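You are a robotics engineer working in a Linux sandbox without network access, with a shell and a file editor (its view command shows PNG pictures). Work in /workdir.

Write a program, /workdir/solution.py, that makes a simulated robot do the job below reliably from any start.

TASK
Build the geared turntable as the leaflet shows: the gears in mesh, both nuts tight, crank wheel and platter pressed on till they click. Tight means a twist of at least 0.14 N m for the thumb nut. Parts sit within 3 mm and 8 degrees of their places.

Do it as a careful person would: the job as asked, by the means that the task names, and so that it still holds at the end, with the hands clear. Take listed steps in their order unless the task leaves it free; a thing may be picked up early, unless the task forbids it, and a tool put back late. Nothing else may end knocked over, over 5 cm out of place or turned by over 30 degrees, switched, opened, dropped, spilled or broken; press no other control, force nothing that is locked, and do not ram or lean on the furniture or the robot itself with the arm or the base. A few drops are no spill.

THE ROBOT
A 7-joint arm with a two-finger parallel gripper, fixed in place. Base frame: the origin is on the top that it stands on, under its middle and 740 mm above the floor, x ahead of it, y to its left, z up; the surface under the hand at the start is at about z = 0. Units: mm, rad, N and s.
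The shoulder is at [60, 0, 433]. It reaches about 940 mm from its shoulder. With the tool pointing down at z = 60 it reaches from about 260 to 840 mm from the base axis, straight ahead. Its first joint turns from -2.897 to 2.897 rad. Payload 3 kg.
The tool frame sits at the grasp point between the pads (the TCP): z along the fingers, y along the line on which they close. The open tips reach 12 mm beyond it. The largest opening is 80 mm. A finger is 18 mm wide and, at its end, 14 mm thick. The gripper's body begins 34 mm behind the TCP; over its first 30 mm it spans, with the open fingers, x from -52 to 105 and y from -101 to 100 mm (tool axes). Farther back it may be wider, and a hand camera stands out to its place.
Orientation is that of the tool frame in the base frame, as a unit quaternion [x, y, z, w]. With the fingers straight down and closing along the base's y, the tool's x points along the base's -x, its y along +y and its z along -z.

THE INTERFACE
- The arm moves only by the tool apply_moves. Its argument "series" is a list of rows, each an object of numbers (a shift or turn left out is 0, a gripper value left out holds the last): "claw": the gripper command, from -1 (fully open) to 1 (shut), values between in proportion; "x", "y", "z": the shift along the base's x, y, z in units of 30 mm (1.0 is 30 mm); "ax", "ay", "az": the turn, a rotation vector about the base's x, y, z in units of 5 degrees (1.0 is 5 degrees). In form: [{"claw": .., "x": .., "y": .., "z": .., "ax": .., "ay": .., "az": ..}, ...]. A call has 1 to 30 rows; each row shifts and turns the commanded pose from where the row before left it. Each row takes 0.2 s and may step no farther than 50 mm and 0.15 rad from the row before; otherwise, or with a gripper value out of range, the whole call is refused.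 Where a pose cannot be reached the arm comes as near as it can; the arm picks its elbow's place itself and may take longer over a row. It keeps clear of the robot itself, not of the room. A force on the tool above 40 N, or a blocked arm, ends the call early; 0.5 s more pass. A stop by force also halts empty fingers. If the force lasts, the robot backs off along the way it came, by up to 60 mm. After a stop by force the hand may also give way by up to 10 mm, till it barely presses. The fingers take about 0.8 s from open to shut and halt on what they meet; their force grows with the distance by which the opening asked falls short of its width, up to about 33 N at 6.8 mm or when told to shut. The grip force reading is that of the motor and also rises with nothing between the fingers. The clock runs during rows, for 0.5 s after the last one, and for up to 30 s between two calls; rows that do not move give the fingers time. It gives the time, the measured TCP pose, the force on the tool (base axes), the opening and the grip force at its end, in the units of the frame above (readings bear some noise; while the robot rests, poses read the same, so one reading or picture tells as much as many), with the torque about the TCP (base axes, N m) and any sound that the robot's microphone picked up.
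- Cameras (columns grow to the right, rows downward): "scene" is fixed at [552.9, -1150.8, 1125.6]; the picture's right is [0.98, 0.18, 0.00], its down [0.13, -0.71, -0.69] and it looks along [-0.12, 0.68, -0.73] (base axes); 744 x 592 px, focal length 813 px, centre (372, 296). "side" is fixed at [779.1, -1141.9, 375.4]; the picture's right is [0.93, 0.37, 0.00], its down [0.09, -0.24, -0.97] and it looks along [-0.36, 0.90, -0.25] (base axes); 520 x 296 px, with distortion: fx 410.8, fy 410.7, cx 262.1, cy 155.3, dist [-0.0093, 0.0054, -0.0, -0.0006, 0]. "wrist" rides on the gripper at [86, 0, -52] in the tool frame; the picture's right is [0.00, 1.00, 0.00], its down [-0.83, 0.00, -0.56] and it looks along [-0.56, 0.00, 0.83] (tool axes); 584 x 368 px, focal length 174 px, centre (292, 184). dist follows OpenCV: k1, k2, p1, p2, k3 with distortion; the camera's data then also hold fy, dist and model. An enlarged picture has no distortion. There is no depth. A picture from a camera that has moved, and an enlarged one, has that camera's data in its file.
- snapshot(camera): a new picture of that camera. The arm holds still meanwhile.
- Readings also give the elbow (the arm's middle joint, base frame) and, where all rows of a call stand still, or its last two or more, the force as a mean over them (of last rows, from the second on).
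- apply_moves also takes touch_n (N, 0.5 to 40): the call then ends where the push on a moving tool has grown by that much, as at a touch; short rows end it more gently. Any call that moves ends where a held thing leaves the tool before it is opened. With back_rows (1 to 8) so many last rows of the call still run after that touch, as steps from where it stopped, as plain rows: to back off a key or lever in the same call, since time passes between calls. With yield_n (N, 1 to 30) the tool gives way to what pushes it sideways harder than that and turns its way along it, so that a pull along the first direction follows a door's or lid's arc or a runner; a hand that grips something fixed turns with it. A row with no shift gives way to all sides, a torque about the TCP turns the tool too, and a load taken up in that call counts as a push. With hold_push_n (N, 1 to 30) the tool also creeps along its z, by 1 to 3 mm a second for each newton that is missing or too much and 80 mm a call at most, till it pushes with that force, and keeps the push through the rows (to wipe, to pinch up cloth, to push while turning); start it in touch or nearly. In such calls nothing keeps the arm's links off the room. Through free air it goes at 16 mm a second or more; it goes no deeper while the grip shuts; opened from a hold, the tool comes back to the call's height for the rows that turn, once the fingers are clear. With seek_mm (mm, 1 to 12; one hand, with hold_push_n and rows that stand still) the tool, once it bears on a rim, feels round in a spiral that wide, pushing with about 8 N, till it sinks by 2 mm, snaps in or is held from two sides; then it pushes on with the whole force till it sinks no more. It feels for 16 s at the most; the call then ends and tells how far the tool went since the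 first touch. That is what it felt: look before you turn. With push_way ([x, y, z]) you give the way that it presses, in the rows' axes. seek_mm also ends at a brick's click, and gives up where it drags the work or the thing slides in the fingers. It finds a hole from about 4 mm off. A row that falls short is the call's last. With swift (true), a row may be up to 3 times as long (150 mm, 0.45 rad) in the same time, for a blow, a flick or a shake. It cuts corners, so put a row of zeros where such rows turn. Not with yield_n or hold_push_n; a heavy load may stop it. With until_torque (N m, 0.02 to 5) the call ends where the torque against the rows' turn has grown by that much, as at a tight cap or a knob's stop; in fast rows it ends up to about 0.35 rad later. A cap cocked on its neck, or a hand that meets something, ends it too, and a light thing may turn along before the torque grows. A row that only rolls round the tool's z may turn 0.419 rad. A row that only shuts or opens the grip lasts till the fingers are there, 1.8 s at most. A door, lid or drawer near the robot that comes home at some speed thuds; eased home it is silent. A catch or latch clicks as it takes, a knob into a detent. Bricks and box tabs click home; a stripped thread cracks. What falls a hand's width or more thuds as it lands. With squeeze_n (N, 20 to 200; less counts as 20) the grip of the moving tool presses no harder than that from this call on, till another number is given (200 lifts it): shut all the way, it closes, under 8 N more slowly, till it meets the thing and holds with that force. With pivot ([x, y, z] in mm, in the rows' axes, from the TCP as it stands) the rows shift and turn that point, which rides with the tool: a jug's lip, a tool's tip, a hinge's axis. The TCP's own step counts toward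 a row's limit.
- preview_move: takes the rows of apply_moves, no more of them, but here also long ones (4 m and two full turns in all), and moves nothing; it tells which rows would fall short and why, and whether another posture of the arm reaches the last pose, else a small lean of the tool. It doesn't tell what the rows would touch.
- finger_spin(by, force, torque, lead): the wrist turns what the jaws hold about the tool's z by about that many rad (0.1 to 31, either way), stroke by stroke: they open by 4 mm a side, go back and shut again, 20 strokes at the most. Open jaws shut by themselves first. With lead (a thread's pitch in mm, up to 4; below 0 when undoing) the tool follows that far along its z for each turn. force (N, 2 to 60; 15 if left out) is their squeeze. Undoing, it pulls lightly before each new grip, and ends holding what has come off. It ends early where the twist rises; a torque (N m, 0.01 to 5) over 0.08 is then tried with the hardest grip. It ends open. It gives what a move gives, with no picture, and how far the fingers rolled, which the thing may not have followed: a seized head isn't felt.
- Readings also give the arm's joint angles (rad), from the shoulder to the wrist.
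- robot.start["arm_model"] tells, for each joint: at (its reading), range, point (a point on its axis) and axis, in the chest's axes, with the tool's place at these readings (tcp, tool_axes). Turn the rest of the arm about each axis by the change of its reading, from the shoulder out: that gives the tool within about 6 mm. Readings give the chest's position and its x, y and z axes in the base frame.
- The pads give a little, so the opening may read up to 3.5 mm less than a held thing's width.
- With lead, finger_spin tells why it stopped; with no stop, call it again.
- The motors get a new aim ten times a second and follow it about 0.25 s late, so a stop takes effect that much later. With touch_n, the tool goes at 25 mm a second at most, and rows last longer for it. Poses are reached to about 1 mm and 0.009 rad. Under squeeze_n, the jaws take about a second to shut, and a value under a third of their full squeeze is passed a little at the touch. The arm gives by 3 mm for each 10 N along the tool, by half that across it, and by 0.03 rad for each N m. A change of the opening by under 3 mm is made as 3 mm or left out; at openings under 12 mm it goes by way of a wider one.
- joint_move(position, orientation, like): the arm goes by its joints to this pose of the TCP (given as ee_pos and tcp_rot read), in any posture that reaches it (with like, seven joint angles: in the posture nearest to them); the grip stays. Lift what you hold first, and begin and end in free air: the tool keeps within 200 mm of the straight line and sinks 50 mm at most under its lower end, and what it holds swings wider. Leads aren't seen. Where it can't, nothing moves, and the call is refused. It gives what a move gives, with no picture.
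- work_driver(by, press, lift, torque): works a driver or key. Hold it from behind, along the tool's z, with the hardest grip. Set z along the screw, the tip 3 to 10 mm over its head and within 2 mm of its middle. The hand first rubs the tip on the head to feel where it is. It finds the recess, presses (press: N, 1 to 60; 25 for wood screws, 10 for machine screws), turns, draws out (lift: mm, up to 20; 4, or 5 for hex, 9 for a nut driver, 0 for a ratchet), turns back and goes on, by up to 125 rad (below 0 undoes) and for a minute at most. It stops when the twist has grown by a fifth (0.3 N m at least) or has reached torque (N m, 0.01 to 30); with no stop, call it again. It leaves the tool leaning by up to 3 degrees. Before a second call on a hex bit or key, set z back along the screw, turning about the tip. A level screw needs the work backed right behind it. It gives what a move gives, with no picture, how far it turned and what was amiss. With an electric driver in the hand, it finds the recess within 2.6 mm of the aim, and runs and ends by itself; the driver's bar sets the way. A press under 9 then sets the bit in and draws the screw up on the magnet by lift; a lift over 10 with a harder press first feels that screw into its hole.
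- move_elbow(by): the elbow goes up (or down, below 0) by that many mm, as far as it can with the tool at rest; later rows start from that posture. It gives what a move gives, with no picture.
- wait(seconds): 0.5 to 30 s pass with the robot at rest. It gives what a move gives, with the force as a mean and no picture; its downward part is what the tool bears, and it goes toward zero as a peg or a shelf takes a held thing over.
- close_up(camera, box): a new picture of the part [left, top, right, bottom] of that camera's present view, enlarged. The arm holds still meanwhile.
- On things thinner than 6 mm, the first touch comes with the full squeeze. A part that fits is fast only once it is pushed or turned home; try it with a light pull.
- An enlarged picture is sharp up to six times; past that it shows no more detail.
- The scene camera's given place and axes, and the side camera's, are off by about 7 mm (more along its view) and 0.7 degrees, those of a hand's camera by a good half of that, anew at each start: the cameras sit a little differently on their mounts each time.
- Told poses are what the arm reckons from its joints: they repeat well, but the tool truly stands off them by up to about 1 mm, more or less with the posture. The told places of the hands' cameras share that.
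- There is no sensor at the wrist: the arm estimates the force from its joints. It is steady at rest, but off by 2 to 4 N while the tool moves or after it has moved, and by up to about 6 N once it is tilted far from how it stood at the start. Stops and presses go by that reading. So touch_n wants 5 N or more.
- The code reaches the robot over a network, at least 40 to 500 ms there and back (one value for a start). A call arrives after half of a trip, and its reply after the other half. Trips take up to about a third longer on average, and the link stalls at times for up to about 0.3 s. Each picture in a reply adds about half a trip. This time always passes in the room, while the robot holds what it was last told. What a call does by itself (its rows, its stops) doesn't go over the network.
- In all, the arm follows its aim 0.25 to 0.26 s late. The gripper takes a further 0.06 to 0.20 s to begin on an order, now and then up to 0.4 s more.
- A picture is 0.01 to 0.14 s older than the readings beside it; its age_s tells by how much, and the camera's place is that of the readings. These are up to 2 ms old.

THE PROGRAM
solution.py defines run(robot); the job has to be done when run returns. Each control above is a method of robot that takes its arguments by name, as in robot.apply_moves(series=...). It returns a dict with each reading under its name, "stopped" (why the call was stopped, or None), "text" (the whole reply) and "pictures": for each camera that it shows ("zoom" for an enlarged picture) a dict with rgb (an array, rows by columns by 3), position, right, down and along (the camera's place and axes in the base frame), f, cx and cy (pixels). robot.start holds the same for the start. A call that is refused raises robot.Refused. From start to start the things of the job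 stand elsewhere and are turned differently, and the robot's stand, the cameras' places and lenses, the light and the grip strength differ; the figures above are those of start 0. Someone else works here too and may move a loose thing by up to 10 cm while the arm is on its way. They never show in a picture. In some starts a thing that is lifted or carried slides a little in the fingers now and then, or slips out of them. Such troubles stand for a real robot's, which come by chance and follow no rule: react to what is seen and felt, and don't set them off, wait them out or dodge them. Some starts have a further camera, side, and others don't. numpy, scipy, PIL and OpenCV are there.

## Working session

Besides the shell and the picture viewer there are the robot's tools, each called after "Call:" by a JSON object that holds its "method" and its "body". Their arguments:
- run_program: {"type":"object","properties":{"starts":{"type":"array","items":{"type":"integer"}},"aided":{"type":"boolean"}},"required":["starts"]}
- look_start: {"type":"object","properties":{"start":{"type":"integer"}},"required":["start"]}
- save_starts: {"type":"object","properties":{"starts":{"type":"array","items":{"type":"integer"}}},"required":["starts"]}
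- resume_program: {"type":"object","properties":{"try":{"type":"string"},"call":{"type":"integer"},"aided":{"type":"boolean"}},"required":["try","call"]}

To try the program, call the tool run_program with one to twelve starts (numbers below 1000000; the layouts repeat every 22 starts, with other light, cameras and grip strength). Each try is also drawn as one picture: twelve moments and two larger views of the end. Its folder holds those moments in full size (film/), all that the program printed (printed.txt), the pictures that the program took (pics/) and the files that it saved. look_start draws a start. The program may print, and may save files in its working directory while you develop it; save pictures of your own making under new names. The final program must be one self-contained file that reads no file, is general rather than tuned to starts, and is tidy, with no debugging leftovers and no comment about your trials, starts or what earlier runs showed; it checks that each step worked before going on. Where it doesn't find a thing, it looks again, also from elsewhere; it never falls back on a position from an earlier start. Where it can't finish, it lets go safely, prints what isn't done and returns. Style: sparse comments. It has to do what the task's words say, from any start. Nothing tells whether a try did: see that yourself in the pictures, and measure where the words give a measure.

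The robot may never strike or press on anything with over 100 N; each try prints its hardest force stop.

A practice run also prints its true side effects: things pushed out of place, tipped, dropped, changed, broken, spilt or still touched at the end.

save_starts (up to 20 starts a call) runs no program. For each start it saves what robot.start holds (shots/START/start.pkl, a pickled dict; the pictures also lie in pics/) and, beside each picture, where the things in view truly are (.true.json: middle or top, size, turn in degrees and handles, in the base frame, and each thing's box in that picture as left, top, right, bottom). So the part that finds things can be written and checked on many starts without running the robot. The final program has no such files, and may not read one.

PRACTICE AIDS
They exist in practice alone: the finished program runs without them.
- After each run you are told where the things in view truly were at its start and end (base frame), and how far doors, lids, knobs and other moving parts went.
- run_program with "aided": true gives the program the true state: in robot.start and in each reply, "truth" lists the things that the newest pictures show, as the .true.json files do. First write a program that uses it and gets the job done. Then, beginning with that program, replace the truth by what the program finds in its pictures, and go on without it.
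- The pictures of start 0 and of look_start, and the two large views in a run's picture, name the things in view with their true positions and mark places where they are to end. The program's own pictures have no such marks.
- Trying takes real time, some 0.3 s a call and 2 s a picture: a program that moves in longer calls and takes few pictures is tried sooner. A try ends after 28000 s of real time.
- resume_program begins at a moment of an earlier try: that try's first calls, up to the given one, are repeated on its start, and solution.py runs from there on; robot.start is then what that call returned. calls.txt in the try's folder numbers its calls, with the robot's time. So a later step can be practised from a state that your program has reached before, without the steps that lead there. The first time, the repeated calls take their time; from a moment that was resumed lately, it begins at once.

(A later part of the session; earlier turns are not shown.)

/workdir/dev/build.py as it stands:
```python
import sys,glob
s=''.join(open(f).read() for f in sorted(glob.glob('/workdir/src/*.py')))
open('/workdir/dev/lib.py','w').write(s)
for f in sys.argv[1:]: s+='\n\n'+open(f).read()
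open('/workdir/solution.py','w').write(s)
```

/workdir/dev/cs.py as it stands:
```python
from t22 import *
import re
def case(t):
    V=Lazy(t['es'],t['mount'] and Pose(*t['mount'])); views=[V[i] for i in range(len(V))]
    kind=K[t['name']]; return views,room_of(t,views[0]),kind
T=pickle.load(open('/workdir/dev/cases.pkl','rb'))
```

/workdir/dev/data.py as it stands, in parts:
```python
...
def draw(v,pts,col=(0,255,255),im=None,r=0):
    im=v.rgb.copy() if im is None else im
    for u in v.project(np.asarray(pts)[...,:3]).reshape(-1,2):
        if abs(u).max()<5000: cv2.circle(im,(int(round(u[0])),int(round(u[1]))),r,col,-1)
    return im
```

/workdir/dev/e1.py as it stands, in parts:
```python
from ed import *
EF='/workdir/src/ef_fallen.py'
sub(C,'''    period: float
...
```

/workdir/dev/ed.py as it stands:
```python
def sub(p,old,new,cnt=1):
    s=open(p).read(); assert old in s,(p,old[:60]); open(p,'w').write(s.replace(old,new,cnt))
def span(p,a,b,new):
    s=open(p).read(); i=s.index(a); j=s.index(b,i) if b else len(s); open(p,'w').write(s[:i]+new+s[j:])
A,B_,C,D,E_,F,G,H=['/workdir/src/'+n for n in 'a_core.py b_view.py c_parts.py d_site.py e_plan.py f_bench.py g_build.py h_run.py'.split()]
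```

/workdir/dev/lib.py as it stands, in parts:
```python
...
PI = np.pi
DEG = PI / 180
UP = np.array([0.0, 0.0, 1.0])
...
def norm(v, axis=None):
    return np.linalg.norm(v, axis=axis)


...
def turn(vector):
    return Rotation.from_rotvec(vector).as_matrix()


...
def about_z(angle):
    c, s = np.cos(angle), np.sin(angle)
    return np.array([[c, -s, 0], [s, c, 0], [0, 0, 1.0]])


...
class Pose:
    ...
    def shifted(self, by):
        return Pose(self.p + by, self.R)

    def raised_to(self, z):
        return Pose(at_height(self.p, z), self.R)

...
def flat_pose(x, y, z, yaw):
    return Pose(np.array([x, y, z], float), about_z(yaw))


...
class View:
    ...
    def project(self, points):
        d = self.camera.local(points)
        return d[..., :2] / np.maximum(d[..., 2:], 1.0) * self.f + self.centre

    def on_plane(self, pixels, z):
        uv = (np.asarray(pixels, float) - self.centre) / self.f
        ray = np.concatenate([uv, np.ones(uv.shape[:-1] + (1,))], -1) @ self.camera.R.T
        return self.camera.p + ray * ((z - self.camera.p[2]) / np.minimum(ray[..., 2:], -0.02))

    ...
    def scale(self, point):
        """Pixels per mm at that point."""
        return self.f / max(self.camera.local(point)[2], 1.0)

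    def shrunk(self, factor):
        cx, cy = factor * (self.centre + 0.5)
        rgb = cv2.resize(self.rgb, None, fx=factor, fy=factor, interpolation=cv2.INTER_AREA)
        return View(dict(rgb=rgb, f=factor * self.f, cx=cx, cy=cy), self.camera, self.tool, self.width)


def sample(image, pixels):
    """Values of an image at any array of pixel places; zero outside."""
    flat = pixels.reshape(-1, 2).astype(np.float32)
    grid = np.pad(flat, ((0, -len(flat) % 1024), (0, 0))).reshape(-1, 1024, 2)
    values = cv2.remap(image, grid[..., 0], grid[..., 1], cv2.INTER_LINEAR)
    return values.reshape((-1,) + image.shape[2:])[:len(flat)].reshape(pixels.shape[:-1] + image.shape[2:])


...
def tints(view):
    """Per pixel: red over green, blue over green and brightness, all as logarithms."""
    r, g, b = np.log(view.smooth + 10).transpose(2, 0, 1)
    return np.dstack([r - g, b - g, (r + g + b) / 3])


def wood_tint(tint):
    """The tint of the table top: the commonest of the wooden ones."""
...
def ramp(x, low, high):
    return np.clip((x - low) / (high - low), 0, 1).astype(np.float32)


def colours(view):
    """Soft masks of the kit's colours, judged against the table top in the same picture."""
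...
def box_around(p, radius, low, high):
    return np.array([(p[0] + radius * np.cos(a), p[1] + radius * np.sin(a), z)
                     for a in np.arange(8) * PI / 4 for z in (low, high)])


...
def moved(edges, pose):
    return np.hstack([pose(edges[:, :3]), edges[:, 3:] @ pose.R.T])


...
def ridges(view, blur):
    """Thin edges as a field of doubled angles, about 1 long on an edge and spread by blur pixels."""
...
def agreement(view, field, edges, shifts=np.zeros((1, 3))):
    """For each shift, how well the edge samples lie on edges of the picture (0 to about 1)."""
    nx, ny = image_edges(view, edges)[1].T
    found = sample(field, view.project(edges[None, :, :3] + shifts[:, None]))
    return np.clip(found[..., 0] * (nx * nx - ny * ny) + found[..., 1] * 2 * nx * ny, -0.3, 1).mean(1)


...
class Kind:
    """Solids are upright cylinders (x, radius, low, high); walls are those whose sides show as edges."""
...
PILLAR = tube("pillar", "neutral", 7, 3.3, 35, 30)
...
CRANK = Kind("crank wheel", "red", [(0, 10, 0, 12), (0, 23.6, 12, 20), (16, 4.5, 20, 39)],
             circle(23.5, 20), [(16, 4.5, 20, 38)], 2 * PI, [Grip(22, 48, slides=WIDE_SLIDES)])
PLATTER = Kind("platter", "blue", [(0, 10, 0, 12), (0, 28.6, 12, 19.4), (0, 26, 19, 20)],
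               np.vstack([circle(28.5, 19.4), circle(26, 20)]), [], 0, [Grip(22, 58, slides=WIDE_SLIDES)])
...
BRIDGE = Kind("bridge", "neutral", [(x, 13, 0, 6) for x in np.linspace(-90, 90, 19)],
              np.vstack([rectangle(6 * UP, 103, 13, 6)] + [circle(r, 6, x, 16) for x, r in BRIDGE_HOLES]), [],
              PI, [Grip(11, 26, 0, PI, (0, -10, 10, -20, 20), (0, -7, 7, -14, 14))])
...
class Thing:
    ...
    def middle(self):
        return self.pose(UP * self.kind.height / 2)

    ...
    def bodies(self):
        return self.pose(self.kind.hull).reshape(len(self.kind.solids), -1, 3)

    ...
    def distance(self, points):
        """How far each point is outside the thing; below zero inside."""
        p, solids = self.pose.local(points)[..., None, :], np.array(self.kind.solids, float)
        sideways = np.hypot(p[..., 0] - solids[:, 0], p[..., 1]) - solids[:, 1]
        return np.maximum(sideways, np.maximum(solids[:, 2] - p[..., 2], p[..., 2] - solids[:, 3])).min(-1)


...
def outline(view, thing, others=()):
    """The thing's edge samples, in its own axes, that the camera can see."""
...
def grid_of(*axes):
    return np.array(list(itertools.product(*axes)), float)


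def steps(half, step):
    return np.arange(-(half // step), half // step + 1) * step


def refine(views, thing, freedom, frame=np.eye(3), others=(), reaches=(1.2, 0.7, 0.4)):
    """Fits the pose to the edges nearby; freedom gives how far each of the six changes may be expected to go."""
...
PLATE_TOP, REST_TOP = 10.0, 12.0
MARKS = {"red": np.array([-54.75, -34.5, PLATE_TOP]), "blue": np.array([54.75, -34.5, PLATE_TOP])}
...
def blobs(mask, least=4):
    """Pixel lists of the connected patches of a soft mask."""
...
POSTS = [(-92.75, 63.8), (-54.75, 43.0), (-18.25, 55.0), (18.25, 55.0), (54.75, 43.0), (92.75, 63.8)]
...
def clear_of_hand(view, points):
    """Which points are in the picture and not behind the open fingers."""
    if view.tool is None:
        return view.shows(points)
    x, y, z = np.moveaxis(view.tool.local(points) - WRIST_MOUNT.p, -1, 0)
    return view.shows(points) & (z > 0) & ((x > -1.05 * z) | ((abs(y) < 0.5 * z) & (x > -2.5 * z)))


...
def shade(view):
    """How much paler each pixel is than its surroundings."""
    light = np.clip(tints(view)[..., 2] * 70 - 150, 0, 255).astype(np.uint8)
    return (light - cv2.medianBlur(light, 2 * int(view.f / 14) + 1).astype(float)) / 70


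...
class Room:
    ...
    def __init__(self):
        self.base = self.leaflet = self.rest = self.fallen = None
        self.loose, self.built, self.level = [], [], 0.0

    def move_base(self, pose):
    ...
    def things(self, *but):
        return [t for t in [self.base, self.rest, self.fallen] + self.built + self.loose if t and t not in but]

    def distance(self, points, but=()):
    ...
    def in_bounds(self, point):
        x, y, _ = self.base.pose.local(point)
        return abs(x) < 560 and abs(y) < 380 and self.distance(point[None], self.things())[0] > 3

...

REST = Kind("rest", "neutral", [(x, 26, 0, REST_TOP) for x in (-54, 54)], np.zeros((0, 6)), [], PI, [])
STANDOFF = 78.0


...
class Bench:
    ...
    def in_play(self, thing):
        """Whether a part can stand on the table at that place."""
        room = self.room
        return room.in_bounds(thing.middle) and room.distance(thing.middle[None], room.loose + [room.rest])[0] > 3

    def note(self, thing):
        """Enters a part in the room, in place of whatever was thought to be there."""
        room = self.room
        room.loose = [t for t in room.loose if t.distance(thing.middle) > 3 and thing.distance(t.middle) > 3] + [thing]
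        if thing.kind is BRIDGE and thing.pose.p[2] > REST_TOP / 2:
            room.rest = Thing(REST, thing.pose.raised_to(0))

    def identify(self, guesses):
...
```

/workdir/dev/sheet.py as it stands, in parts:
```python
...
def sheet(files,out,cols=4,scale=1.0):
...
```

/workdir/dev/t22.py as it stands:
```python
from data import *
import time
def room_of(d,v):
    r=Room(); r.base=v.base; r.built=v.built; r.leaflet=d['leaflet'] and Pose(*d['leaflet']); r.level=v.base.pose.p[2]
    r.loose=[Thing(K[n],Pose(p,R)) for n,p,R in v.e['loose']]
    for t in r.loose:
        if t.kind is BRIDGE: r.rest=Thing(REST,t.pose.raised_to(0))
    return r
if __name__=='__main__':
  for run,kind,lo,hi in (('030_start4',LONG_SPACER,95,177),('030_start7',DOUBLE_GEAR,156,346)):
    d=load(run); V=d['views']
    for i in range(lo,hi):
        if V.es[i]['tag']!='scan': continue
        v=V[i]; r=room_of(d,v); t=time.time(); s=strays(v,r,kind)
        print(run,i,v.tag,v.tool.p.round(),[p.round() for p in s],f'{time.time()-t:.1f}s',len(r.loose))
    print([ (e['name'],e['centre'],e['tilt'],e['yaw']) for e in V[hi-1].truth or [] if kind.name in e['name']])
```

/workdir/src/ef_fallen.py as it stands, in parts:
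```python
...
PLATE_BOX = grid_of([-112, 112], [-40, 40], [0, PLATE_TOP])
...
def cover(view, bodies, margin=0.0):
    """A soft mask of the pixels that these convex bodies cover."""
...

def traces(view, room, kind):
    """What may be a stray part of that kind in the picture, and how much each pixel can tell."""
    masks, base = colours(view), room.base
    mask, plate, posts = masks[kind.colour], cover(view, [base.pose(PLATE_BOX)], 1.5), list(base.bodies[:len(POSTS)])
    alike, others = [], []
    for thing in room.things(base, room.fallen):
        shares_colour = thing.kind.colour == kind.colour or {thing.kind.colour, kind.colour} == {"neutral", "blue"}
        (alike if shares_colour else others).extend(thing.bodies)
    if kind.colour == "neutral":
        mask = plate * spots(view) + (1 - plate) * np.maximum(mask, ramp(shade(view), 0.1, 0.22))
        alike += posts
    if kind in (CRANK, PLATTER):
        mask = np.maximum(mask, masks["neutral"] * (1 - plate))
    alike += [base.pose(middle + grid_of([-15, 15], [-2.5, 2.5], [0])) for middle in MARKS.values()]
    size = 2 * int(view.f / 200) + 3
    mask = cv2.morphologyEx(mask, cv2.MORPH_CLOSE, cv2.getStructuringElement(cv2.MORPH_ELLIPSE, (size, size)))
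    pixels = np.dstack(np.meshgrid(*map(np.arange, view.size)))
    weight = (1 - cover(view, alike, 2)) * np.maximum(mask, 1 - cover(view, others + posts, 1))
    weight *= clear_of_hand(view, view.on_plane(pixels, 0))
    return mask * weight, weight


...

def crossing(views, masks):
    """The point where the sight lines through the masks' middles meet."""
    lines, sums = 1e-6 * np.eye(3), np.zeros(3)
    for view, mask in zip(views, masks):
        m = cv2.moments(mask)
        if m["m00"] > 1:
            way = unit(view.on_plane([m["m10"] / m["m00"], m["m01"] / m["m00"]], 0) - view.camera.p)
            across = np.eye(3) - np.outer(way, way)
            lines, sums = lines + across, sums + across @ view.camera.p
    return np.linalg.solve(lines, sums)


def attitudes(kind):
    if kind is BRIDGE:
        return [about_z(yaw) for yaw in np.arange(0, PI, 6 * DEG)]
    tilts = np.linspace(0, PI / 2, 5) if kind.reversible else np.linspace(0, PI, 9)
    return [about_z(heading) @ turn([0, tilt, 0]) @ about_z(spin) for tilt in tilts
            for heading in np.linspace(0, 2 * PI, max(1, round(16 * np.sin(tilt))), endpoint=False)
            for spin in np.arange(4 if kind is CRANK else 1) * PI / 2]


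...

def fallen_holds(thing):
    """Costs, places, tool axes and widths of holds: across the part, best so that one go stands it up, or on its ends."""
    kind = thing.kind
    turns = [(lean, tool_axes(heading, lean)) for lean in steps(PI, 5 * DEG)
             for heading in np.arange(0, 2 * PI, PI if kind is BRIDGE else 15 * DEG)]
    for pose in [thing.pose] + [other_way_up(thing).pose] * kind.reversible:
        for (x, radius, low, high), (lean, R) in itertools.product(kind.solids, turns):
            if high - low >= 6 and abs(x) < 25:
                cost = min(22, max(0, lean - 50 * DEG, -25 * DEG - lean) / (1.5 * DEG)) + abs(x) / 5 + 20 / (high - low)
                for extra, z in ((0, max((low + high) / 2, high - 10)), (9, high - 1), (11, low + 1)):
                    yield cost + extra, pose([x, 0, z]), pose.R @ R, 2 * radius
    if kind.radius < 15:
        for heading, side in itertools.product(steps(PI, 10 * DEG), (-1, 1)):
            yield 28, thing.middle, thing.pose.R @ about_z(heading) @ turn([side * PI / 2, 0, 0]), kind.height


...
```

View /tmp/a.png

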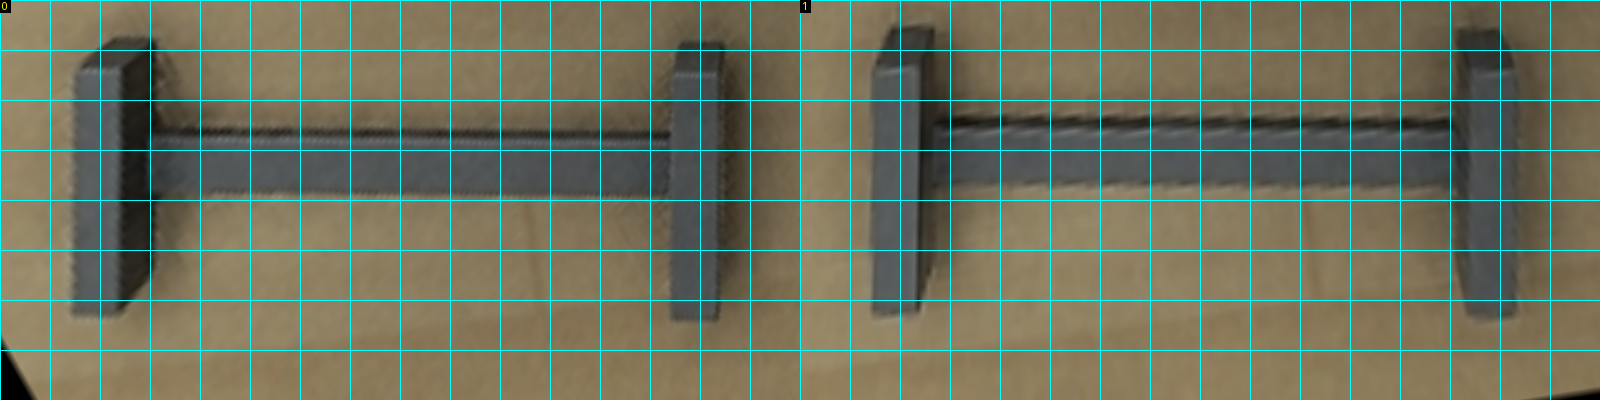

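```bash
cd /workdir/dev; cat > e2.py <<'E'
from ed import *
EF='/workdir/src/ef_fallen.py'
sub(E_,'''        self.base = self.leaflet = self.rest = self.fallen = None
        self.loose, self.built, self.level = [], [], 0.0
''','''        self.base = self.leaflet = self.fallen = None
        self.loose, self.built, self.rest, self.level = [], [], [], 0.0
''')
sub(E_,"[self.base, self.rest, self.fallen] + self.built + self.loose","[self.base, self.fallen] + self.rest + self.built + self.loose")
sub(E_,'''REST = Kind("rest", "neutral", [(x, 26, 0, REST_TOP) for x in (-54, 54)], np.zeros((0, 6)), [], PI, [])
STANDOFF = 78.0
''','''REST_BAR = Kind("bar of the rest", "neutral", [(x, 6, 0, REST_TOP) for x in steps(20, 5)], np.zeros((0, 6)), [], PI, [])
REST_LINK = Kind("link of the rest", "neutral", [(x, 7, 0, 4) for x in steps(50, 10)], np.zeros((0, 6)), [], PI, [])
STANDOFF = 78.0


def rest_under(bridge):
    foot = bridge.pose.shifted(-REST_TOP * UP)
    return [Thing(REST_LINK, foot)] + [Thing(REST_BAR, foot @ flat_pose(x, 0, 0, PI / 2)) for x in (-60, 60)]
''')
sub(F,"room.loose + [room.rest])","room.loose + room.rest)")
sub(F,'''        if thing.kind is BRIDGE and thing.pose.p[2] > REST_TOP / 2:
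            room.rest = Thing(REST, thing.pose.raised_to(0))
''','''        if thing.kind is BRIDGE and thing.pose.p[2] > REST_TOP / 2 and not room.rest:
            room.rest = rest_under(thing)
''')
span(EF,'def traces(','def crossing(','''def grey_mask(view, plate, kind):
    """The black pillars are darker than both plate and table; the other grey parts are paler than the plate."""
    grey, tint = colours(view)["neutral"], tints(view)
    light, wood = tint[..., 2], wood_tint(tint)[2]
    bare = light[plate * grey > 0.5]
    contrast = light - (np.median(bare) if len(bare) else wood)
    if kind is PILLAR:
        return grey * (plate * ramp(contrast, -0.1, -0.35) + (1 - plate) * ramp(light - wood, -0.3, -0.6))
    return plate * grey * ramp(contrast, 0.15, 0.4) + (1 - plate) * np.maximum(grey, ramp(shade(view), 0.1, 0.22))


def traces(view, room, kind):
    """What may be a stray part of that kind in the picture, and how much each pixel can tell."""
    masks, base = colours(view), room.base
    mask, plate, posts = masks[kind.colour], cover(view, [base.pose(PLATE_BOX)], 1.5), list(base.bodies[:len(POSTS)])
    alike, others = [], []
    for thing in room.things(base, room.fallen):
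        shares_colour = thing.kind.colour == kind.colour or {thing.kind.colour, kind.colour} == {"neutral", "blue"}
        (alike if shares_colour else others).extend(thing.bodies)
    if kind.colour == "neutral":
        mask = grey_mask(view, plate, kind)
        alike += posts
    if kind in (CRANK, PLATTER):
        mask = np.maximum(mask, masks["neutral"] * (1 - cover(view, others + posts + [base.pose(PLATE_BOX)], 1.5)))
    alike += [base.pose(middle + grid_of([-15, 15], [-2.5, 2.5], [0])) for middle in MARKS.values()]
    size = 2 * int(view.f / 200) + 3
    mask = cv2.morphologyEx(mask, cv2.MORPH_CLOSE, cv2.getStructuringElement(cv2.MORPH_ELLIPSE, (size, size)))
    pixels = np.dstack(np.meshgrid(*map(np.arange, view.size)))
    weight = (1 - cover(view, alike, 2)) * np.maximum(mask, 1 - cover(view, others + posts, 1))
    weight *= clear_of_hand(view, view.on_plane(pixels, 0))
    return mask * weight, weight


def strays(view, room, kind):
    """Places and likelihoods of the patches that no known thing accounts for."""
    found = []
    for pixels in blobs(traces(view, room, kind)[0], 8):
        ray = view.on_plane(pixels.mean(0), np.arange(90.0, 9, -2)[:, None])
        hits = np.flatnonzero(room.distance(ray) < 0)
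        place = ray[max(hits[0] - 4, 0) if len(hits) else -1]
        if ray[-1, 2] < 11 and room.in_bounds(place):
            share = len(pixels) / max(cover(view, Thing(kind, Pose(place, np.eye(3))).bodies).sum(), 1)
            if 0.25 < share < 2.2:
                found.append((abs(np.log(share)), place))
    return found


''')
span(EF,'def attitudes(','def fallen_holds(','''def attitudes(kind, step):
    if kind is BRIDGE:
        return [about_z(yaw) for yaw in np.arange(0, PI, 6 * DEG)]
    return [about_z(heading) @ turn([0, tilt, 0]) @ about_z(spin)
            for tilt in np.arange(0, (PI / 2 if kind.reversible else PI) + 0.01, step)
            for heading in np.linspace(0, 2 * PI, max(1, round(2 * PI / step * np.sin(tilt))), endpoint=False)
            for spin in np.arange(4 if kind is CRANK else 1) * PI / 2]


def placed(kind, middle, R):
    return Thing(kind, Pose(middle - R @ UP * kind.height / 2, R))


def unrest(room, thing):
    """By how many mm the part floats over the things around it, or is sunk into them."""
    points = thing.pose(thing.kind.hull)
    return max(0, abs(min(points[:, 2].min() - room.level, room.distance(points, [room.fallen]).min())) - 1)


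def likely_middles(views, masks, weights, room, kind, place):
    """The free points near that place which lie deepest in the masks of all views."""
    points = place + grid_of(steps(27, 1.5), steps(27, 1.5), np.arange(-60, 40, 1.5))
    gaps = np.minimum(points[:, 2] - room.level, room.distance(points, [room.fallen]))
    points = points[(gaps > min(kind.radius, kind.height / 2) - 2) & (gaps < kind.radius + kind.height / 2)]
    support = sum(sample(cv2.GaussianBlur(mask + 0.4 * (1 - weight), (0, 0), 3 * view.scale(place)), view.project(points))
                  for view, mask, weight in zip(views, masks, weights))
    return points[np.argsort(-support)[:900]]


def by_silhouettes(views, masks, weights, room, kind, centre):
    """The pose whose silhouettes overlap best with the masks."""
    size = np.hypot(kind.radius, kind.height / 2)
    masks = [mask * cover(view, [box_around(centre, size + 12, centre[2] - 25, centre[2] + 25)]) for view, mask in zip(views, masks)]
    centre = crossing(views, masks)

    def drawn(thing):
        return [cover(view, thing.bodies) * weight for view, weight in zip(views, weights)]

    def judged(middle, R):
        thing = placed(kind, middle, R)
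        pairs = list(zip(drawn(thing), masks))
        overlap = sum(np.minimum(*pair).sum() for pair in pairs) / (1 + sum(np.maximum(*pair).sum() for pair in pairs))
        thing.merit = overlap - 0.012 * unrest(room, thing)
        return thing

    def polished(best):
        for step in (3, 1.5, 0.7, 0.35):
            for _ in range(5):
                before = best
                for change in np.vstack([np.eye(6), -np.eye(6)]) * step:
                    trial = judged(best.middle + change[:3], turn(change[3:] / size) @ best.pose.R)
                    best = trial if trial.merit > best.merit else best
                if best is before:
                    break
        return best

    trials = [judged(2 * centre - crossing(views, drawn(placed(kind, centre, R))), R) for R in attitudes(kind, PI / 8)]
    return max(map(polished, sorted(trials, key=lambda t: -t.merit)[:6]), key=lambda t: t.merit)


def filling(views, masks, weights, thing, shifts):
    """For each shift, the share of the part's core that lies in the masks."""
    core = thing.middle + 0.65 * (thing.pose(thing.kind.hull[::3]) - thing.middle) + shifts[:, None]
    inside, seen = (sum(sample(image, view.project(core)).mean(1) for view, image in zip(views, images)) for images in (masks, weights))
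    return inside / np.maximum(seen, 0.5 * len(views))


def by_edges(views, masks, weights, room, kind, middles):
    """The pose whose outlines lie best on the pictures' edges."""
    fields, trials, shifts = [ridges(view, view.scale(middles[0])) for view in views], [], middles - middles[0]
    for R in attitudes(kind, PI / 12):
        thing = placed(kind, middles[0], R)
        scores = filling(views, masks, weights, thing, shifts) / 2
        for view, field in zip(views, fields):
            edges = moved(outline(view, thing)[::2], thing.pose)
            if len(edges):
                scores += agreement(view, field, edges, shifts) / len(views)
        trial = placed(kind, middles[np.argmax(scores)], R)
        trials.append((scores.max() - 0.012 * unrest(room, trial), trial))
    fits = []
    for _, trial in sorted(trials, key=lambda entry: -entry[0])[:6]:
        fit = refine(views, trial, [2, 2, 2, 0.2, 0.2, 0], trial.pose.R, room.things(room.fallen), (2.5, 1.5, 0.8, 0.5))
        fit.merit -= max(0, 0.6 - filling(views, masks, weights, fit, shifts[:1])[0]) + 0.03 * unrest(room, fit)
        fits.append(fit)
    return max(fits, key=lambda fit: fit.merit)


def match_fallen(views, room, kind, place):
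    """The pose, in any attitude, that rests on something and agrees best with the views."""
    tube_like = kind.underside is not None and kind is not BRIDGE
    detail = 2.5 if tube_like else max(1.0, 36 / np.hypot(kind.radius, kind.height / 2))
    views = [view.shrunk(min(1.0, detail / view.scale(place))) for view in views]
    evidence = (views, *zip(*(traces(view, room, kind) for view in views)), room, kind)
    middles = likely_middles(*evidence, place)
    return by_edges(*evidence, middles) if tube_like else by_silhouettes(*evidence, middles[:200].mean(0))


''')
E
python3 e2.py; sed -i 's/r.rest=Thing(REST,t.pose.raised_to(0))/r.rest=rest_under(t)/' t22.py; cd ..; python3 dev/build.py; cd dev; cat > t32.py <<'E'
from cs import *
import sys
sel=eval(sys.argv[1])
for k in sel:
    t=T[k]; views,room,kind=case(t); t0=time.time()
    r=match_fallen(views,room,kind,t['place']); tr=t['truth']
    print(k,t['run'][4:],kind.name,f'm{r.merit:.2f} tilt{r.pose.tilt/DEG:.0f}',r.middle.round(),(f"err{(r.middle-tr['centre']).round(1)} T{tr['tilt']}" if tr else 'NEG'),'was',re.search(r'm-?\d\.\d+',t['txt'])[0],f'{time.time()-t0:.0f}s',flush=True)
E
python3 t32.py "[0,4,5,6,7,8,9,25,38,39,40,41,43,44,46,60,63,71,76,78,99]"
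```

```text
0 start16 pillar m0.44 tilt90 [296. 553.   6.] err[-2.  -0.1 -1.5] T90 was m0.77 2s
4 start16 thumb nut m0.53 tilt89 [176. 401.   9.] err[ 0.5  0.1 -0.5] T90 was m0.95 4s
5 start17 short spacer m0.60 tilt89 [463.  71.   7.] err[-0.2 -0.2  0.4] T90 was m0.78 2s
6 start0 pillar m-0.33 tilt78 [ 416. -188.   44.] err[  2.9 -27.6  16.8] T0 was m0.44 2s
7 start0 pillar m0.66 tilt90 [ 583. -340.    7.] err[ 1.4  0.3 -0.5] T90 was m0.85 2s
8 start1 long spacer m0.77 tilt1 [ 565. -148.   12.] err[ 0.6  0.4 -0.6] T0 was m0.79 2s
9 start1 pillar m0.20 tilt89 [486. -94.  18.] err[-4.8  1.4  5.9] T70 was m0.46 3s
25 start10 long spacer m0.70 tilt91 [522. 306.   7.] err[ 1.1 -0.8 -0.2] T90 was m0.91 2s
38 start12 pillar m0.67 tilt90 [130. 672.   6.] err[-0.4  0.5 -0.7] T90 was m0.90 2s
39 start12 pillar m0.70 tilt90 [224. 679.   6.] err[ 0.2 -0.2 -0.8] T90 was m0.90 2s
40 start12 pillar m0.69 tilt90 [248. 680.   7.] err[-0.4 -0.4 -0.4] T90 was m0.90 2s
41 start12 pillar m0.67 tilt90 [254. 641.   6.] err[-0.5  0.4 -0.5] T90 was m0.90 2s
43 start16 pillar m0.61 tilt91 [117. 335.   6.] err[ 0.2 -0.2 -0.6] T90 was m0.78 2s
44 start18 thumb nut m0.29 tilt8 [600. 218.  48.] err[ 1.2 -0.2 -8.4] T0 was m0.50 4s
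46 start18 thumb nut m0.32 tilt90 [605. 221.  48.] err[ 5.9  2.6 -7.8] T0 was m0.67 4s
60 start20 thumb nut m0.24 tilt118 [541. 240.  34.] err[ -0.7  11.3 -21.8] T180 was m0.77 4s
63 start6 pillar m0.67 tilt0 [464. 219.  26.] err[-0.3  0.1 -1. ] T0 was m0.27 3s
71 start8 short spacer m0.64 tilt90 [498. 222.   8.] err[-0.4  0.1  0.7] T90 was m0.38 2s
76 start8 short spacer m0.62 tilt82 [497. 223.   9.] err[-0.8  1.1  2. ] T90 was m0.17 2s
78 start8 short spacer m0.40 tilt56 [495. 222.  14.] err[-3.  -0.3  6.6] T90 was m0.28 2s
99 start8 thumb nut m0.56 tilt90 [500. 329.  21.] err[0.5 0.  0.8] T90 was m0.90 3s
```

```bash
cd /workdir/dev; cat > t33.py <<'E'
from cs import *
import sys
ims=[]
for k in eval(sys.argv[1]):
    t=T[k]; views,room,kind=case(t)
    r=match_fallen(views,room,kind,t['place']); print(k,r.merit,unrest(room,r))
    for v in views:
        m,w=traces(v,room,kind); im=v.rgb.copy(); im[...,0]=np.clip(im[...,0]+m*90,0,255); im[...,2]=np.clip(im[...,2]+(1-w)*60,0,255)
        im=draw(v,r.pose(outline(v,r,room.things())[:,:3]),im=im,r=1); c=v.project(r.middle).astype(int); 
        x0,y0=np.clip(c-140,0,[584-280,368-280]); ims.append(im[y0:y0+280,x0:x0+280].copy())
sheet(ims,'/tmp/a.png',3,1.5)
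E
python3 t33.py "[0,9,78]"
```

```text
0 0.44350718456658894 0
9 0.2041431378299203 2.1234273802652943
78 0.401085261824992 0.5609551458247264
```

View /tmp/a.png

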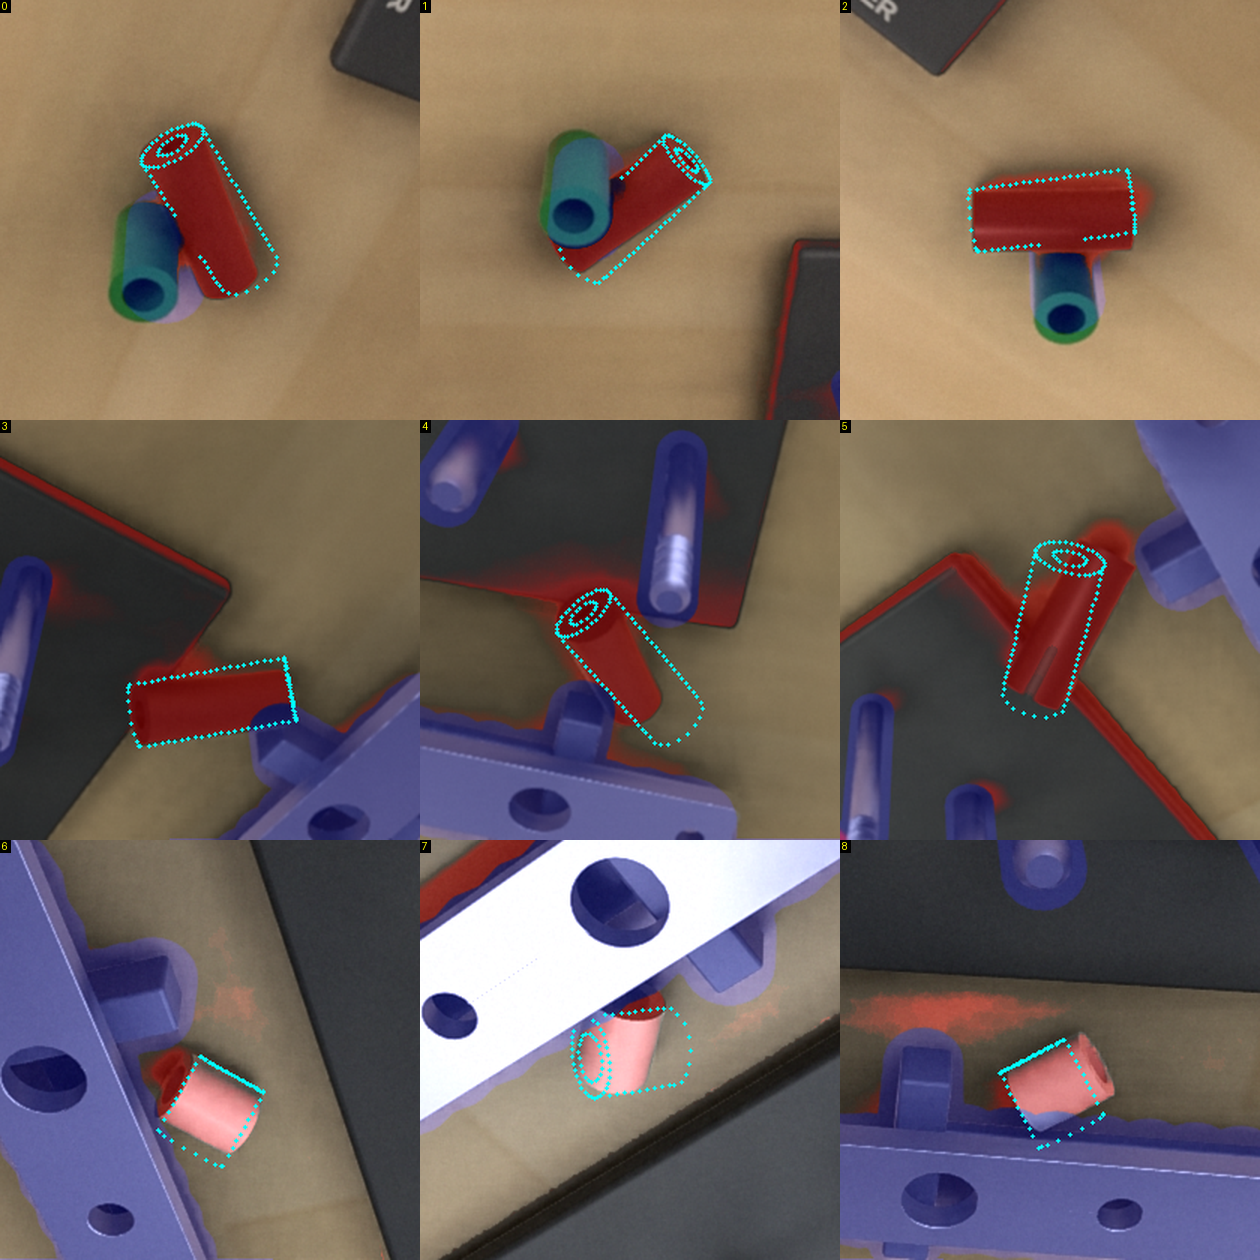

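```bash
cd /workdir/dev; cat > e3.py <<'E'
from ed import *
EF='/workdir/src/ef_fallen.py'
span(EF,'def by_silhouettes(','def match_fallen(','''def polished(thing, merit_of):
    """Climbs to the best pose nearby."""
    size, thing.merit = np.hypot(thing.kind.radius, thing.kind.height / 2), merit_of(thing)
    for step in (3, 1.5, 0.7, 0.35):
        for _ in range(5):
            before = thing
            for change in np.vstack([np.eye(6), -np.eye(6)]) * step:
                trial = placed(thing.kind, thing.middle + change[:3], turn(change[3:] / size) @ thing.pose.R)
                trial.merit = merit_of(trial)
                thing = trial if trial.merit > thing.merit else thing
            if thing is before:
                break
    return thing


def by_silhouettes(views, masks, weights, room, kind, centre):
    """Poses whose silhouettes overlap well with the masks."""
    frame = box_around(centre, np.hypot(kind.radius, kind.height / 2) + 12, centre[2] - 25, centre[2] + 25)
    masks = [mask * cover(view, [frame]) for view, mask in zip(views, masks)]
    centre = crossing(views, masks)

    def drawn(thing):
        return [cover(view, thing.bodies) * weight for view, weight in zip(views, weights)]

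    def merit_of(thing):
        pairs = list(zip(drawn(thing), masks))
        overlap = sum(np.minimum(*pair).sum() for pair in pairs) / (1 + sum(np.maximum(*pair).sum() for pair in pairs))
        return overlap - 0.012 * unrest(room, thing)

    trials = [placed(kind, 2 * centre - crossing(views, drawn(placed(kind, centre, R))), R) for R in attitudes(kind, PI / 8)]
    return [polished(trial, merit_of) for trial in sorted(trials, key=merit_of)[-6:]]


def filling(views, masks, weights, thing, shifts=np.zeros((1, 3))):
    """For each shift, the share of the part's core that lies in the masks."""
    core = thing.middle + 0.85 * (thing.pose(thing.kind.hull) - thing.middle) + shifts[:, None]
    inside, seen = (sum(sample(image, view.project(core)).mean(1) for view, image in zip(views, images)) for images in (masks, weights))
    return inside / np.maximum(seen, 0.5 * len(views))


def evenly(view, thing, others=()):
    """The visible edge samples, thinned where they crowd in the picture."""
    edges = moved(outline(view, thing, others), thing.pose)
    cells = (view.project(edges[:, :3]) / (2 * view.scale(thing.middle))).round()
    return edges[np.unique(cells, axis=0, return_index=True)[1]]


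def by_edges(views, masks, weights, room, kind, middles):
    """Poses whose outlines lie near the pictures' edges."""
    fields, trials, shifts = [ridges(view, view.scale(middles[0])) for view in views], [], middles - middles[0]
    for R in attitudes(kind, PI / 12):
        thing = placed(kind, middles[0], R)
        scores = filling(views, masks, weights, thing, shifts)
        for view, field in zip(views, fields):
            edges = evenly(view, thing)
            if len(edges):
                scores += agreement(view, field, edges, shifts) / len(views)
        trials.append(placed(kind, middles[np.argmax(scores)], R))
        trials[-1].merit = scores.max() - 0.012 * unrest(room, trials[-1])
    return sorted(trials, key=lambda trial: trial.merit)[-6:]


def sharpened(views, masks, weights, room, thing):
    """Fits the pose to the edges, and judges it by them and by the masks."""
    known = room.things(room.fallen)
    fit = refine(views, thing, [2, 2, 2, 0.2, 0.2, 0.1 * (thing.kind is BRIDGE)], thing.pose.R, known, (2.5, 1.5, 0.8, 0.5))
    seen = [(view, edges) for view in views for edges in [evenly(view, fit, known)] if len(edges)]
    fit.merit = sum(len(edges) * agreement(view, ridges(view, 1.2), edges)[0] for view, edges in seen)
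    fit.merit /= max(sum(len(edges) for _, edges in seen), 60)
    fit.merit -= max(0, 0.6 - filling(views, masks, weights, fit)[0]) + 0.03 * unrest(room, fit)
    return fit


''')
sub(EF,'''    return by_edges(*evidence, middles) if tube_like else by_silhouettes(*evidence, middles[:200].mean(0))
''','''    fits = by_silhouettes(*evidence, middles[:200].mean(0))
    if tube_like:
        fits = [sharpened(*evidence[:-1], fit) for fit in fits + by_edges(*evidence, middles)]
        print([round(float(f.merit),2) for f in fits],end=' ')
    return max(fits, key=lambda fit: fit.merit)
''')
E
python3 e3.py; cd ..; python3 dev/build.py; cd dev; python3 t32.py "[0,4,5,7,8,9,25,38,43,63,71,76,78,85,99]"
```

```text
[0.71, 0.7, 0.71, 0.69, 0.69, 0.7, 0.18, 0.3, 0.29, 0.33, 0.45, 0.44] 0 start16 pillar m0.71 tilt90 [299. 553.   6.] err[ 0.6 -0.3 -1. ] T90 was m0.77 6s
[0.56, 0.61, 0.55, 0.61, 0.56, 0.61, 0.32, 0.55, 0.54, 0.46, 0.61, 0.54] 4 start16 thumb nut m0.61 tilt89 [176. 401.   9.] err[ 0.5  0.1 -0.5] T90 was m0.95 8s
[0.65, 0.65, 0.64, 0.64, 0.64, 0.66, 0.65, 0.66, 0.66, 0.66, 0.66, 0.65] 5 start17 short spacer m0.66 tilt90 [463.  71.   7.] err[-0.2 -0.   0.4] T90 was m0.78 5s
[0.7, 0.7, 0.69, 0.68, 0.7, 0.69, 0.41, 0.52, 0.42, 0.62, 0.69, 0.7] 7 start0 pillar m0.70 tilt90 [ 583. -340.    7.] err[ 1.4  0.3 -0.5] T90 was m0.85 6s
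[0.16, 0.13, 0.77, 0.76, 0.77, 0.76, 0.75, 0.36, 0.77, 0.77, 0.76, 0.76] 8 start1 long spacer m0.77 tilt1 [ 565. -148.   12.] err[ 0.6  0.4 -0.6] T0 was m0.79 6s
[0.44, 0.44, 0.44, 0.42, 0.43, 0.45, 0.13, 0.0, 0.17, 0.11, 0.19, 0.21] 9 start1 pillar m0.45 tilt104 [492. -95.  11.] err[ 1.1 -0.4 -1.3] T70 was m0.46 6s
[0.7, 0.69, 0.71, 0.69, 0.71, 0.7, 0.27, 0.21, 0.7, 0.7, 0.71, 0.7] 25 start10 long spacer m0.71 tilt91 [522. 306.   7.] err[ 1.1 -0.9 -0.2] T90 was m0.91 6s
[0.72, 0.72, 0.73, 0.73, 0.73, 0.74, 0.72, 0.72, 0.42, 0.72, 0.72, 0.4] 38 start12 pillar m0.74 tilt90 [130. 672.   6.] err[-0.4  0.5 -0.6] T90 was m0.90 6s
[0.65, 0.67, 0.67, 0.65, 0.65, 0.66, 0.24, 0.32, 0.36, 0.32, 0.66, 0.66] 43 start16 pillar m0.67 tilt89 [117. 335.   6.] err[ 0.2 -0.2 -0.6] T90 was m0.78 6s
[0.05, -0.0, 0.04, 0.04, 0.02, 0.01, 0.39, 0.13, 0.15, 0.16, 0.3, 0.69] 63 start6 pillar m0.69 tilt0 [464. 219.  26.] err[-0.3  0.1 -1. ] T0 was m0.27 6s
[0.7, 0.73, 0.69, 0.71, 0.7, 0.71, 0.38, 0.5, 0.73, 0.72, 0.72, 0.72] 71 start8 short spacer m0.73 tilt90 [498. 222.   8.] err[-0.4  0.1  0.7] T90 was m0.38 5s
[0.75, 0.74, 0.74, 0.76, 0.74, 0.39, 0.1, 0.53, 0.27, 0.75, 0.22, 0.48] 76 start8 short spacer m0.76 tilt90 [498. 222.   8.] err[-0.3  0.4  0.8] T90 was m0.17 5s
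[0.69, 0.37, 0.69, 0.68, 0.67, 0.66, 0.25, 0.14, 0.43, 0.43, 0.25, 0.28] 78 start8 short spacer m0.69 tilt91 [498. 222.   8.] err[-0.   0.3  0.7] T90 was m0.28 5s
[0.7, 0.7, 0.69, 0.29, 0.71, 0.71, -0.17, 0.0, -0.06, -0.05, 0.08, -0.19] 85 start8 short spacer m0.71 tilt89 [498. 222.   8.] err[-0.4  0.4  0.9] T90 was m0.22 5s
[0.18, 0.42, 0.59, 0.59, 0.39, 0.6, 0.27, 0.28, 0.43, 0.31, 0.61, 0.61] 99 start8 thumb nut m0.61 tilt90 [500. 329.  21.] err[0.5 0.  0.8] T90 was m0.90 7s
```

```bash
cd /workdir/dev; sed -i 's/ridges(view, view.scale(middles\[0\]))/ridges(view, 1.8 * view.scale(middles[0]))/' ../src/ef_fallen.py; cd ..; python3 dev/build.py; cd dev; python3 t32.py "[0,7,9,43,63,76,78,85,99]" | cut -c1-150
```

```text
[0.71, 0.7, 0.71, 0.69, 0.69, 0.7, 0.3, 0.27, 0.29, 0.45, 0.44, 0.4] 0 start16 pillar m0.71 tilt90 [299. 553.   6.] err[ 0.6 -0.3 -1. ] T90 was m0.77 
[0.7, 0.7, 0.69, 0.68, 0.7, 0.69, 0.38, 0.43, 0.39, 0.62, 0.68, 0.7] 7 start0 pillar m0.70 tilt90 [ 583. -340.    7.] err[ 1.4  0.3 -0.5] T90 was m0.8
[0.44, 0.44, 0.44, 0.42, 0.43, 0.45, 0.14, 0.0, 0.11, 0.19, 0.17, 0.21] 9 start1 pillar m0.45 tilt104 [492. -95.  11.] err[ 1.1 -0.4 -1.3] T70 was m0.
[0.65, 0.67, 0.67, 0.65, 0.65, 0.66, 0.36, 0.25, 0.45, 0.32, 0.67, 0.66] 43 start16 pillar m0.67 tilt89 [117. 335.   6.] err[ 0.2 -0.2 -0.6] T90 was m
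[0.05, -0.0, 0.04, 0.04, 0.02, 0.01, 0.13, 0.3, 0.15, 0.16, 0.39, 0.69] 63 start6 pillar m0.69 tilt0 [464. 219.  26.] err[-0.3  0.1 -1. ] T0 was m0.27
[0.75, 0.74, 0.74, 0.76, 0.74, 0.39, 0.22, 0.53, 0.21, 0.75, 0.22, 0.48] 76 start8 short spacer m0.76 tilt90 [498. 222.   8.] err[-0.3  0.4  0.8] T90 
[0.69, 0.37, 0.69, 0.68, 0.67, 0.66, 0.43, 0.43, 0.21, 0.25, 0.28, 0.25] 78 start8 short spacer m0.69 tilt91 [498. 222.   8.] err[-0.   0.3  0.7] T90 
[0.7, 0.7, 0.69, 0.29, 0.71, 0.71, 0.0, 0.08, -0.19, -0.1, -0.09, -0.03] 85 start8 short spacer m0.71 tilt89 [498. 222.   8.] err[-0.4  0.4  0.9] T90 
[0.18, 0.42, 0.59, 0.59, 0.39, 0.6, 0.42, 0.24, 0.37, 0.59, 0.61, 0.61] 99 start8 thumb nut m0.61 tilt90 [500. 329.  21.] err[0.5 0.  0.8] T90 was m0.
```

```bash
cd /workdir/dev; cat > t34.py <<'E'
from cs import *
for k in (0,9,85,63,43):
    t=T[k]; views,room,kind=case(t); place=t['place']
    views=[v.shrunk(min(1,2.5/v.scale(place))) for v in views]
    ev=(views,*zip(*(traces(v,room,kind) for v in views)),room,kind)
    m=likely_middles(*ev,place); d=norm(m-t['truth']['centre'],axis=1); print(k,'nearest',d.min().round(1),'rank',d.argmin(),'mean200',(m[:200].mean(0)-t['truth']['centre']).round(),'top',(m[0]-t['truth']['centre']).round(),np.ptp(m,axis=0))
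    best=match_fallen(views,room,kind,place); print()
    for th in (best,by_edges(*ev,m)[-1]):
        print('   ',th.middle.round(),th.pose.R[:,2],filling(*ev[:3],th),[ (len(evenly(v,th)),agreement(v,ridges(v,1.8*v.scale(place)),evenly(v,th))[0].round(2)) for v in views],unrest(room,th))
E
python3 t34.py
```

```text
0 nearest 3.0 rank 100 mean200 [-1. -7.  1.] top [ 0. -8. -2.] [12.  34.5 15. ]
[0.71, 0.7, 0.71, 0.69, 0.69, 0.7, 0.3, 0.27, 0.29, 0.45, 0.44, 0.4] 
    [299. 553.   6.] [-0.07 -1.   -0.  ] [0.99] [(65, np.float64(0.81)), (60, np.float64(0.79)), (51, np.float64(0.69))] 0
    [295. 553.   8.] [-0.07  0.96  0.26] [0.8] [(52, np.float64(0.79)), (54, np.float64(0.64)), (55, np.float64(0.77))] 0.8740923121352138
9 nearest 6.0 rank 351 mean200 [-7. -5.  8.] top [-6. -8.  2.] [ 7.5 28.5 25.5]
[0.44, 0.44, 0.44, 0.42, 0.43, 0.45, 0.14, 0.0, 0.11, 0.19, 0.17, 0.21] 
    [492. -95.  11.] [ 0.34  0.91 -0.24] [0.99] [(59, np.float64(0.72)), (63, np.float64(0.66)), (56, np.float64(0.65))] 0
    [485. -94.  20.] [-0.19  0.84  0.5 ] [0.79] [(61, np.float64(0.43)), (53, np.float64(0.4)), (59, np.float64(0.41))] 0.8495065952235183
85 nearest 10.0 rank 0 mean200 [-0. 11. 10.] top [-0. 10.  0.] [54. 48. 42.]
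[0.7, 0.7, 0.69, 0.29, 0.71, 0.71, 0.0, 0.08, -0.19, -0.1, -0.09, -0.03] 
    [498. 222.   8.] [-0.12 -0.99  0.01] [0.86] [(34, np.float64(0.79)), (43, np.float64(0.47)), (44, np.float64(0.74))] 0
    [494. 232.  14.] [-0.43  0.56  0.71] [0.44] [(54, np.float64(0.2)), (42, np.float64(0.33)), (40, np.float64(0.27))] 1.7809644438415781
63 nearest 0.7 rank 382 mean200 [  1.   1. -10.] top [ -1.  -2. -14.] [15.  28.5 24. ]
[0.05, -0.0, 0.04, 0.04, 0.02, 0.01, 0.13, 0.3, 0.15, 0.16, 0.39, 0.69] 
    [464. 219.  26.] [ 0.   -0.01  1.  ] [0.96] [(57, np.float64(0.82)), (55, np.float64(0.79)), (58, np.float64(0.57))] 0
    [464. 219.  25.] [0. 0. 1.] [0.94] [(57, np.float64(0.81)), (62, np.float64(0.74)), (59, np.float64(0.51))] 0
43 nearest 0.7 rank 17 mean200 [ 0. -0.  1.] top [ 6.  4. -2.] [28.5 19.5 13.5]
[0.65, 0.67, 0.67, 0.65, 0.65, 0.66, 0.36, 0.25, 0.45, 0.32, 0.67, 0.66] 
    [117. 335.   6.] [-0.88 -0.48  0.01] [0.99] [(62, np.float64(0.83)), (60, np.float64(0.9)), (66, np.float64(0.82))] 0
    [118. 336.   6.] [0.87 0.5  0.  ] [0.97] [(57, np.float64(0.77)), (59, np.float64(0.86)), (65, np.float64(0.78))] 0
```

```bash
cd /workdir/dev; python3 - <<'E'
from ed import *
EF='/workdir/src/ef_fallen.py'
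sub(EF,"(gaps > min(kind.radius, kind.height / 2) - 2) &","(gaps > 1) &")
sub(EF,"[:900]","[:1200]")
sub(EF,"1.8 * view.scale(middles[0])","1.4 * view.scale(middles[0])")
E
cd ..; python3 dev/build.py; cd dev; python3 t32.py "[0,7,9,43,63,76,78,85,99]" | cut -c1-150
```

```text
[0.69, 0.7, 0.69, 0.71, 0.69, 0.7, 0.34, 0.69, 0.71, 0.7, 0.71, 0.69] 0 start16 pillar m0.71 tilt90 [299. 553.   6.] err[ 0.6 -0.2 -1.1] T90 was m0.77
[0.7, 0.7, 0.69, 0.68, 0.7, 0.69, 0.38, 0.62, 0.39, 0.52, 0.68, 0.7] 7 start0 pillar m0.70 tilt90 [ 583. -340.    7.] err[ 1.4  0.3 -0.5] T90 was m0.8
[0.29, 0.31, 0.3, 0.45, 0.45, 0.45, 0.14, 0.0, 0.11, 0.17, 0.19, 0.21] 9 start1 pillar m0.45 tilt76 [492. -96.  11.] err[ 1.  -0.5 -1.1] T70 was m0.46
[0.65, 0.67, 0.67, 0.65, 0.64, 0.66, 0.17, 0.32, 0.23, 0.32, 0.66, 0.66] 43 start16 pillar m0.67 tilt89 [117. 335.   6.] err[ 0.2 -0.2 -0.6] T90 was m
[0.05, 0.03, -0.01, 0.04, 0.04, 0.05, 0.4, 0.13, 0.15, 0.15, 0.3, 0.69] 63 start6 pillar m0.69 tilt0 [464. 219.  26.] err[-0.3  0.1 -1. ] T0 was m0.27
[0.75, 0.74, 0.74, 0.75, 0.73, 0.39, 0.11, 0.53, 0.01, 0.75, 0.22, 0.47] 76 start8 short spacer m0.75 tilt90 [498. 222.   8.] err[-0.3  0.4  0.8] T90 
[0.69, 0.37, 0.69, 0.68, 0.67, 0.66, 0.43, 0.21, 0.43, 0.25, 0.25, 0.28] 78 start8 short spacer m0.69 tilt91 [498. 222.   8.] err[-0.   0.3  0.7] T90 
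[0.63, 0.62, 0.27, 0.27, 0.29, 0.26, 0.0, 0.08, -0.17, -0.1, -0.09, -0.19] 85 start8 short spacer m0.63 tilt84 [497. 223.   9.] err[-0.7  0.8  1.6] T9
[0.18, 0.42, 0.59, 0.59, 0.39, 0.6, 0.27, 0.42, 0.28, 0.59, 0.61, 0.61] 99 start8 thumb nut m0.61 tilt90 [500. 329.  21.] err[0.5 0.  0.8] T90 was m0.
```

```bash
cd /workdir/dev; cat > t34.py <<'E'
from cs import *
for k in (9,85):
    t=T[k]; views,room,kind=case(t); place=t['place']; c=np.array(t['truth']['centre'])
    views=[v.shrunk(min(1,2.5/v.scale(place))) for v in views]
    ev=(views,*zip(*(traces(v,room,kind) for v in views)),room,kind)
    m=likely_middles(*ev,place); d=norm(m-c,axis=1); print(k,place,c,'nearest',d.min().round(1),'rank',d.argmin(),room.distance(c[None]),[(x.kind.name,x.distance(c).round()) for x in room.things() if x.distance(c)<15])
E
python3 t34.py
```

```text
9 [458. -96.  10.] [491. -95.  12.] nearest 6.0 rank 404 [9.41] [('base', np.float64(9.0))]
85 [496. 259.  10.] [498. 222.   7.] nearest 10.0 rank 0 [9.92] [('bridge', np.float64(10.0))]
```

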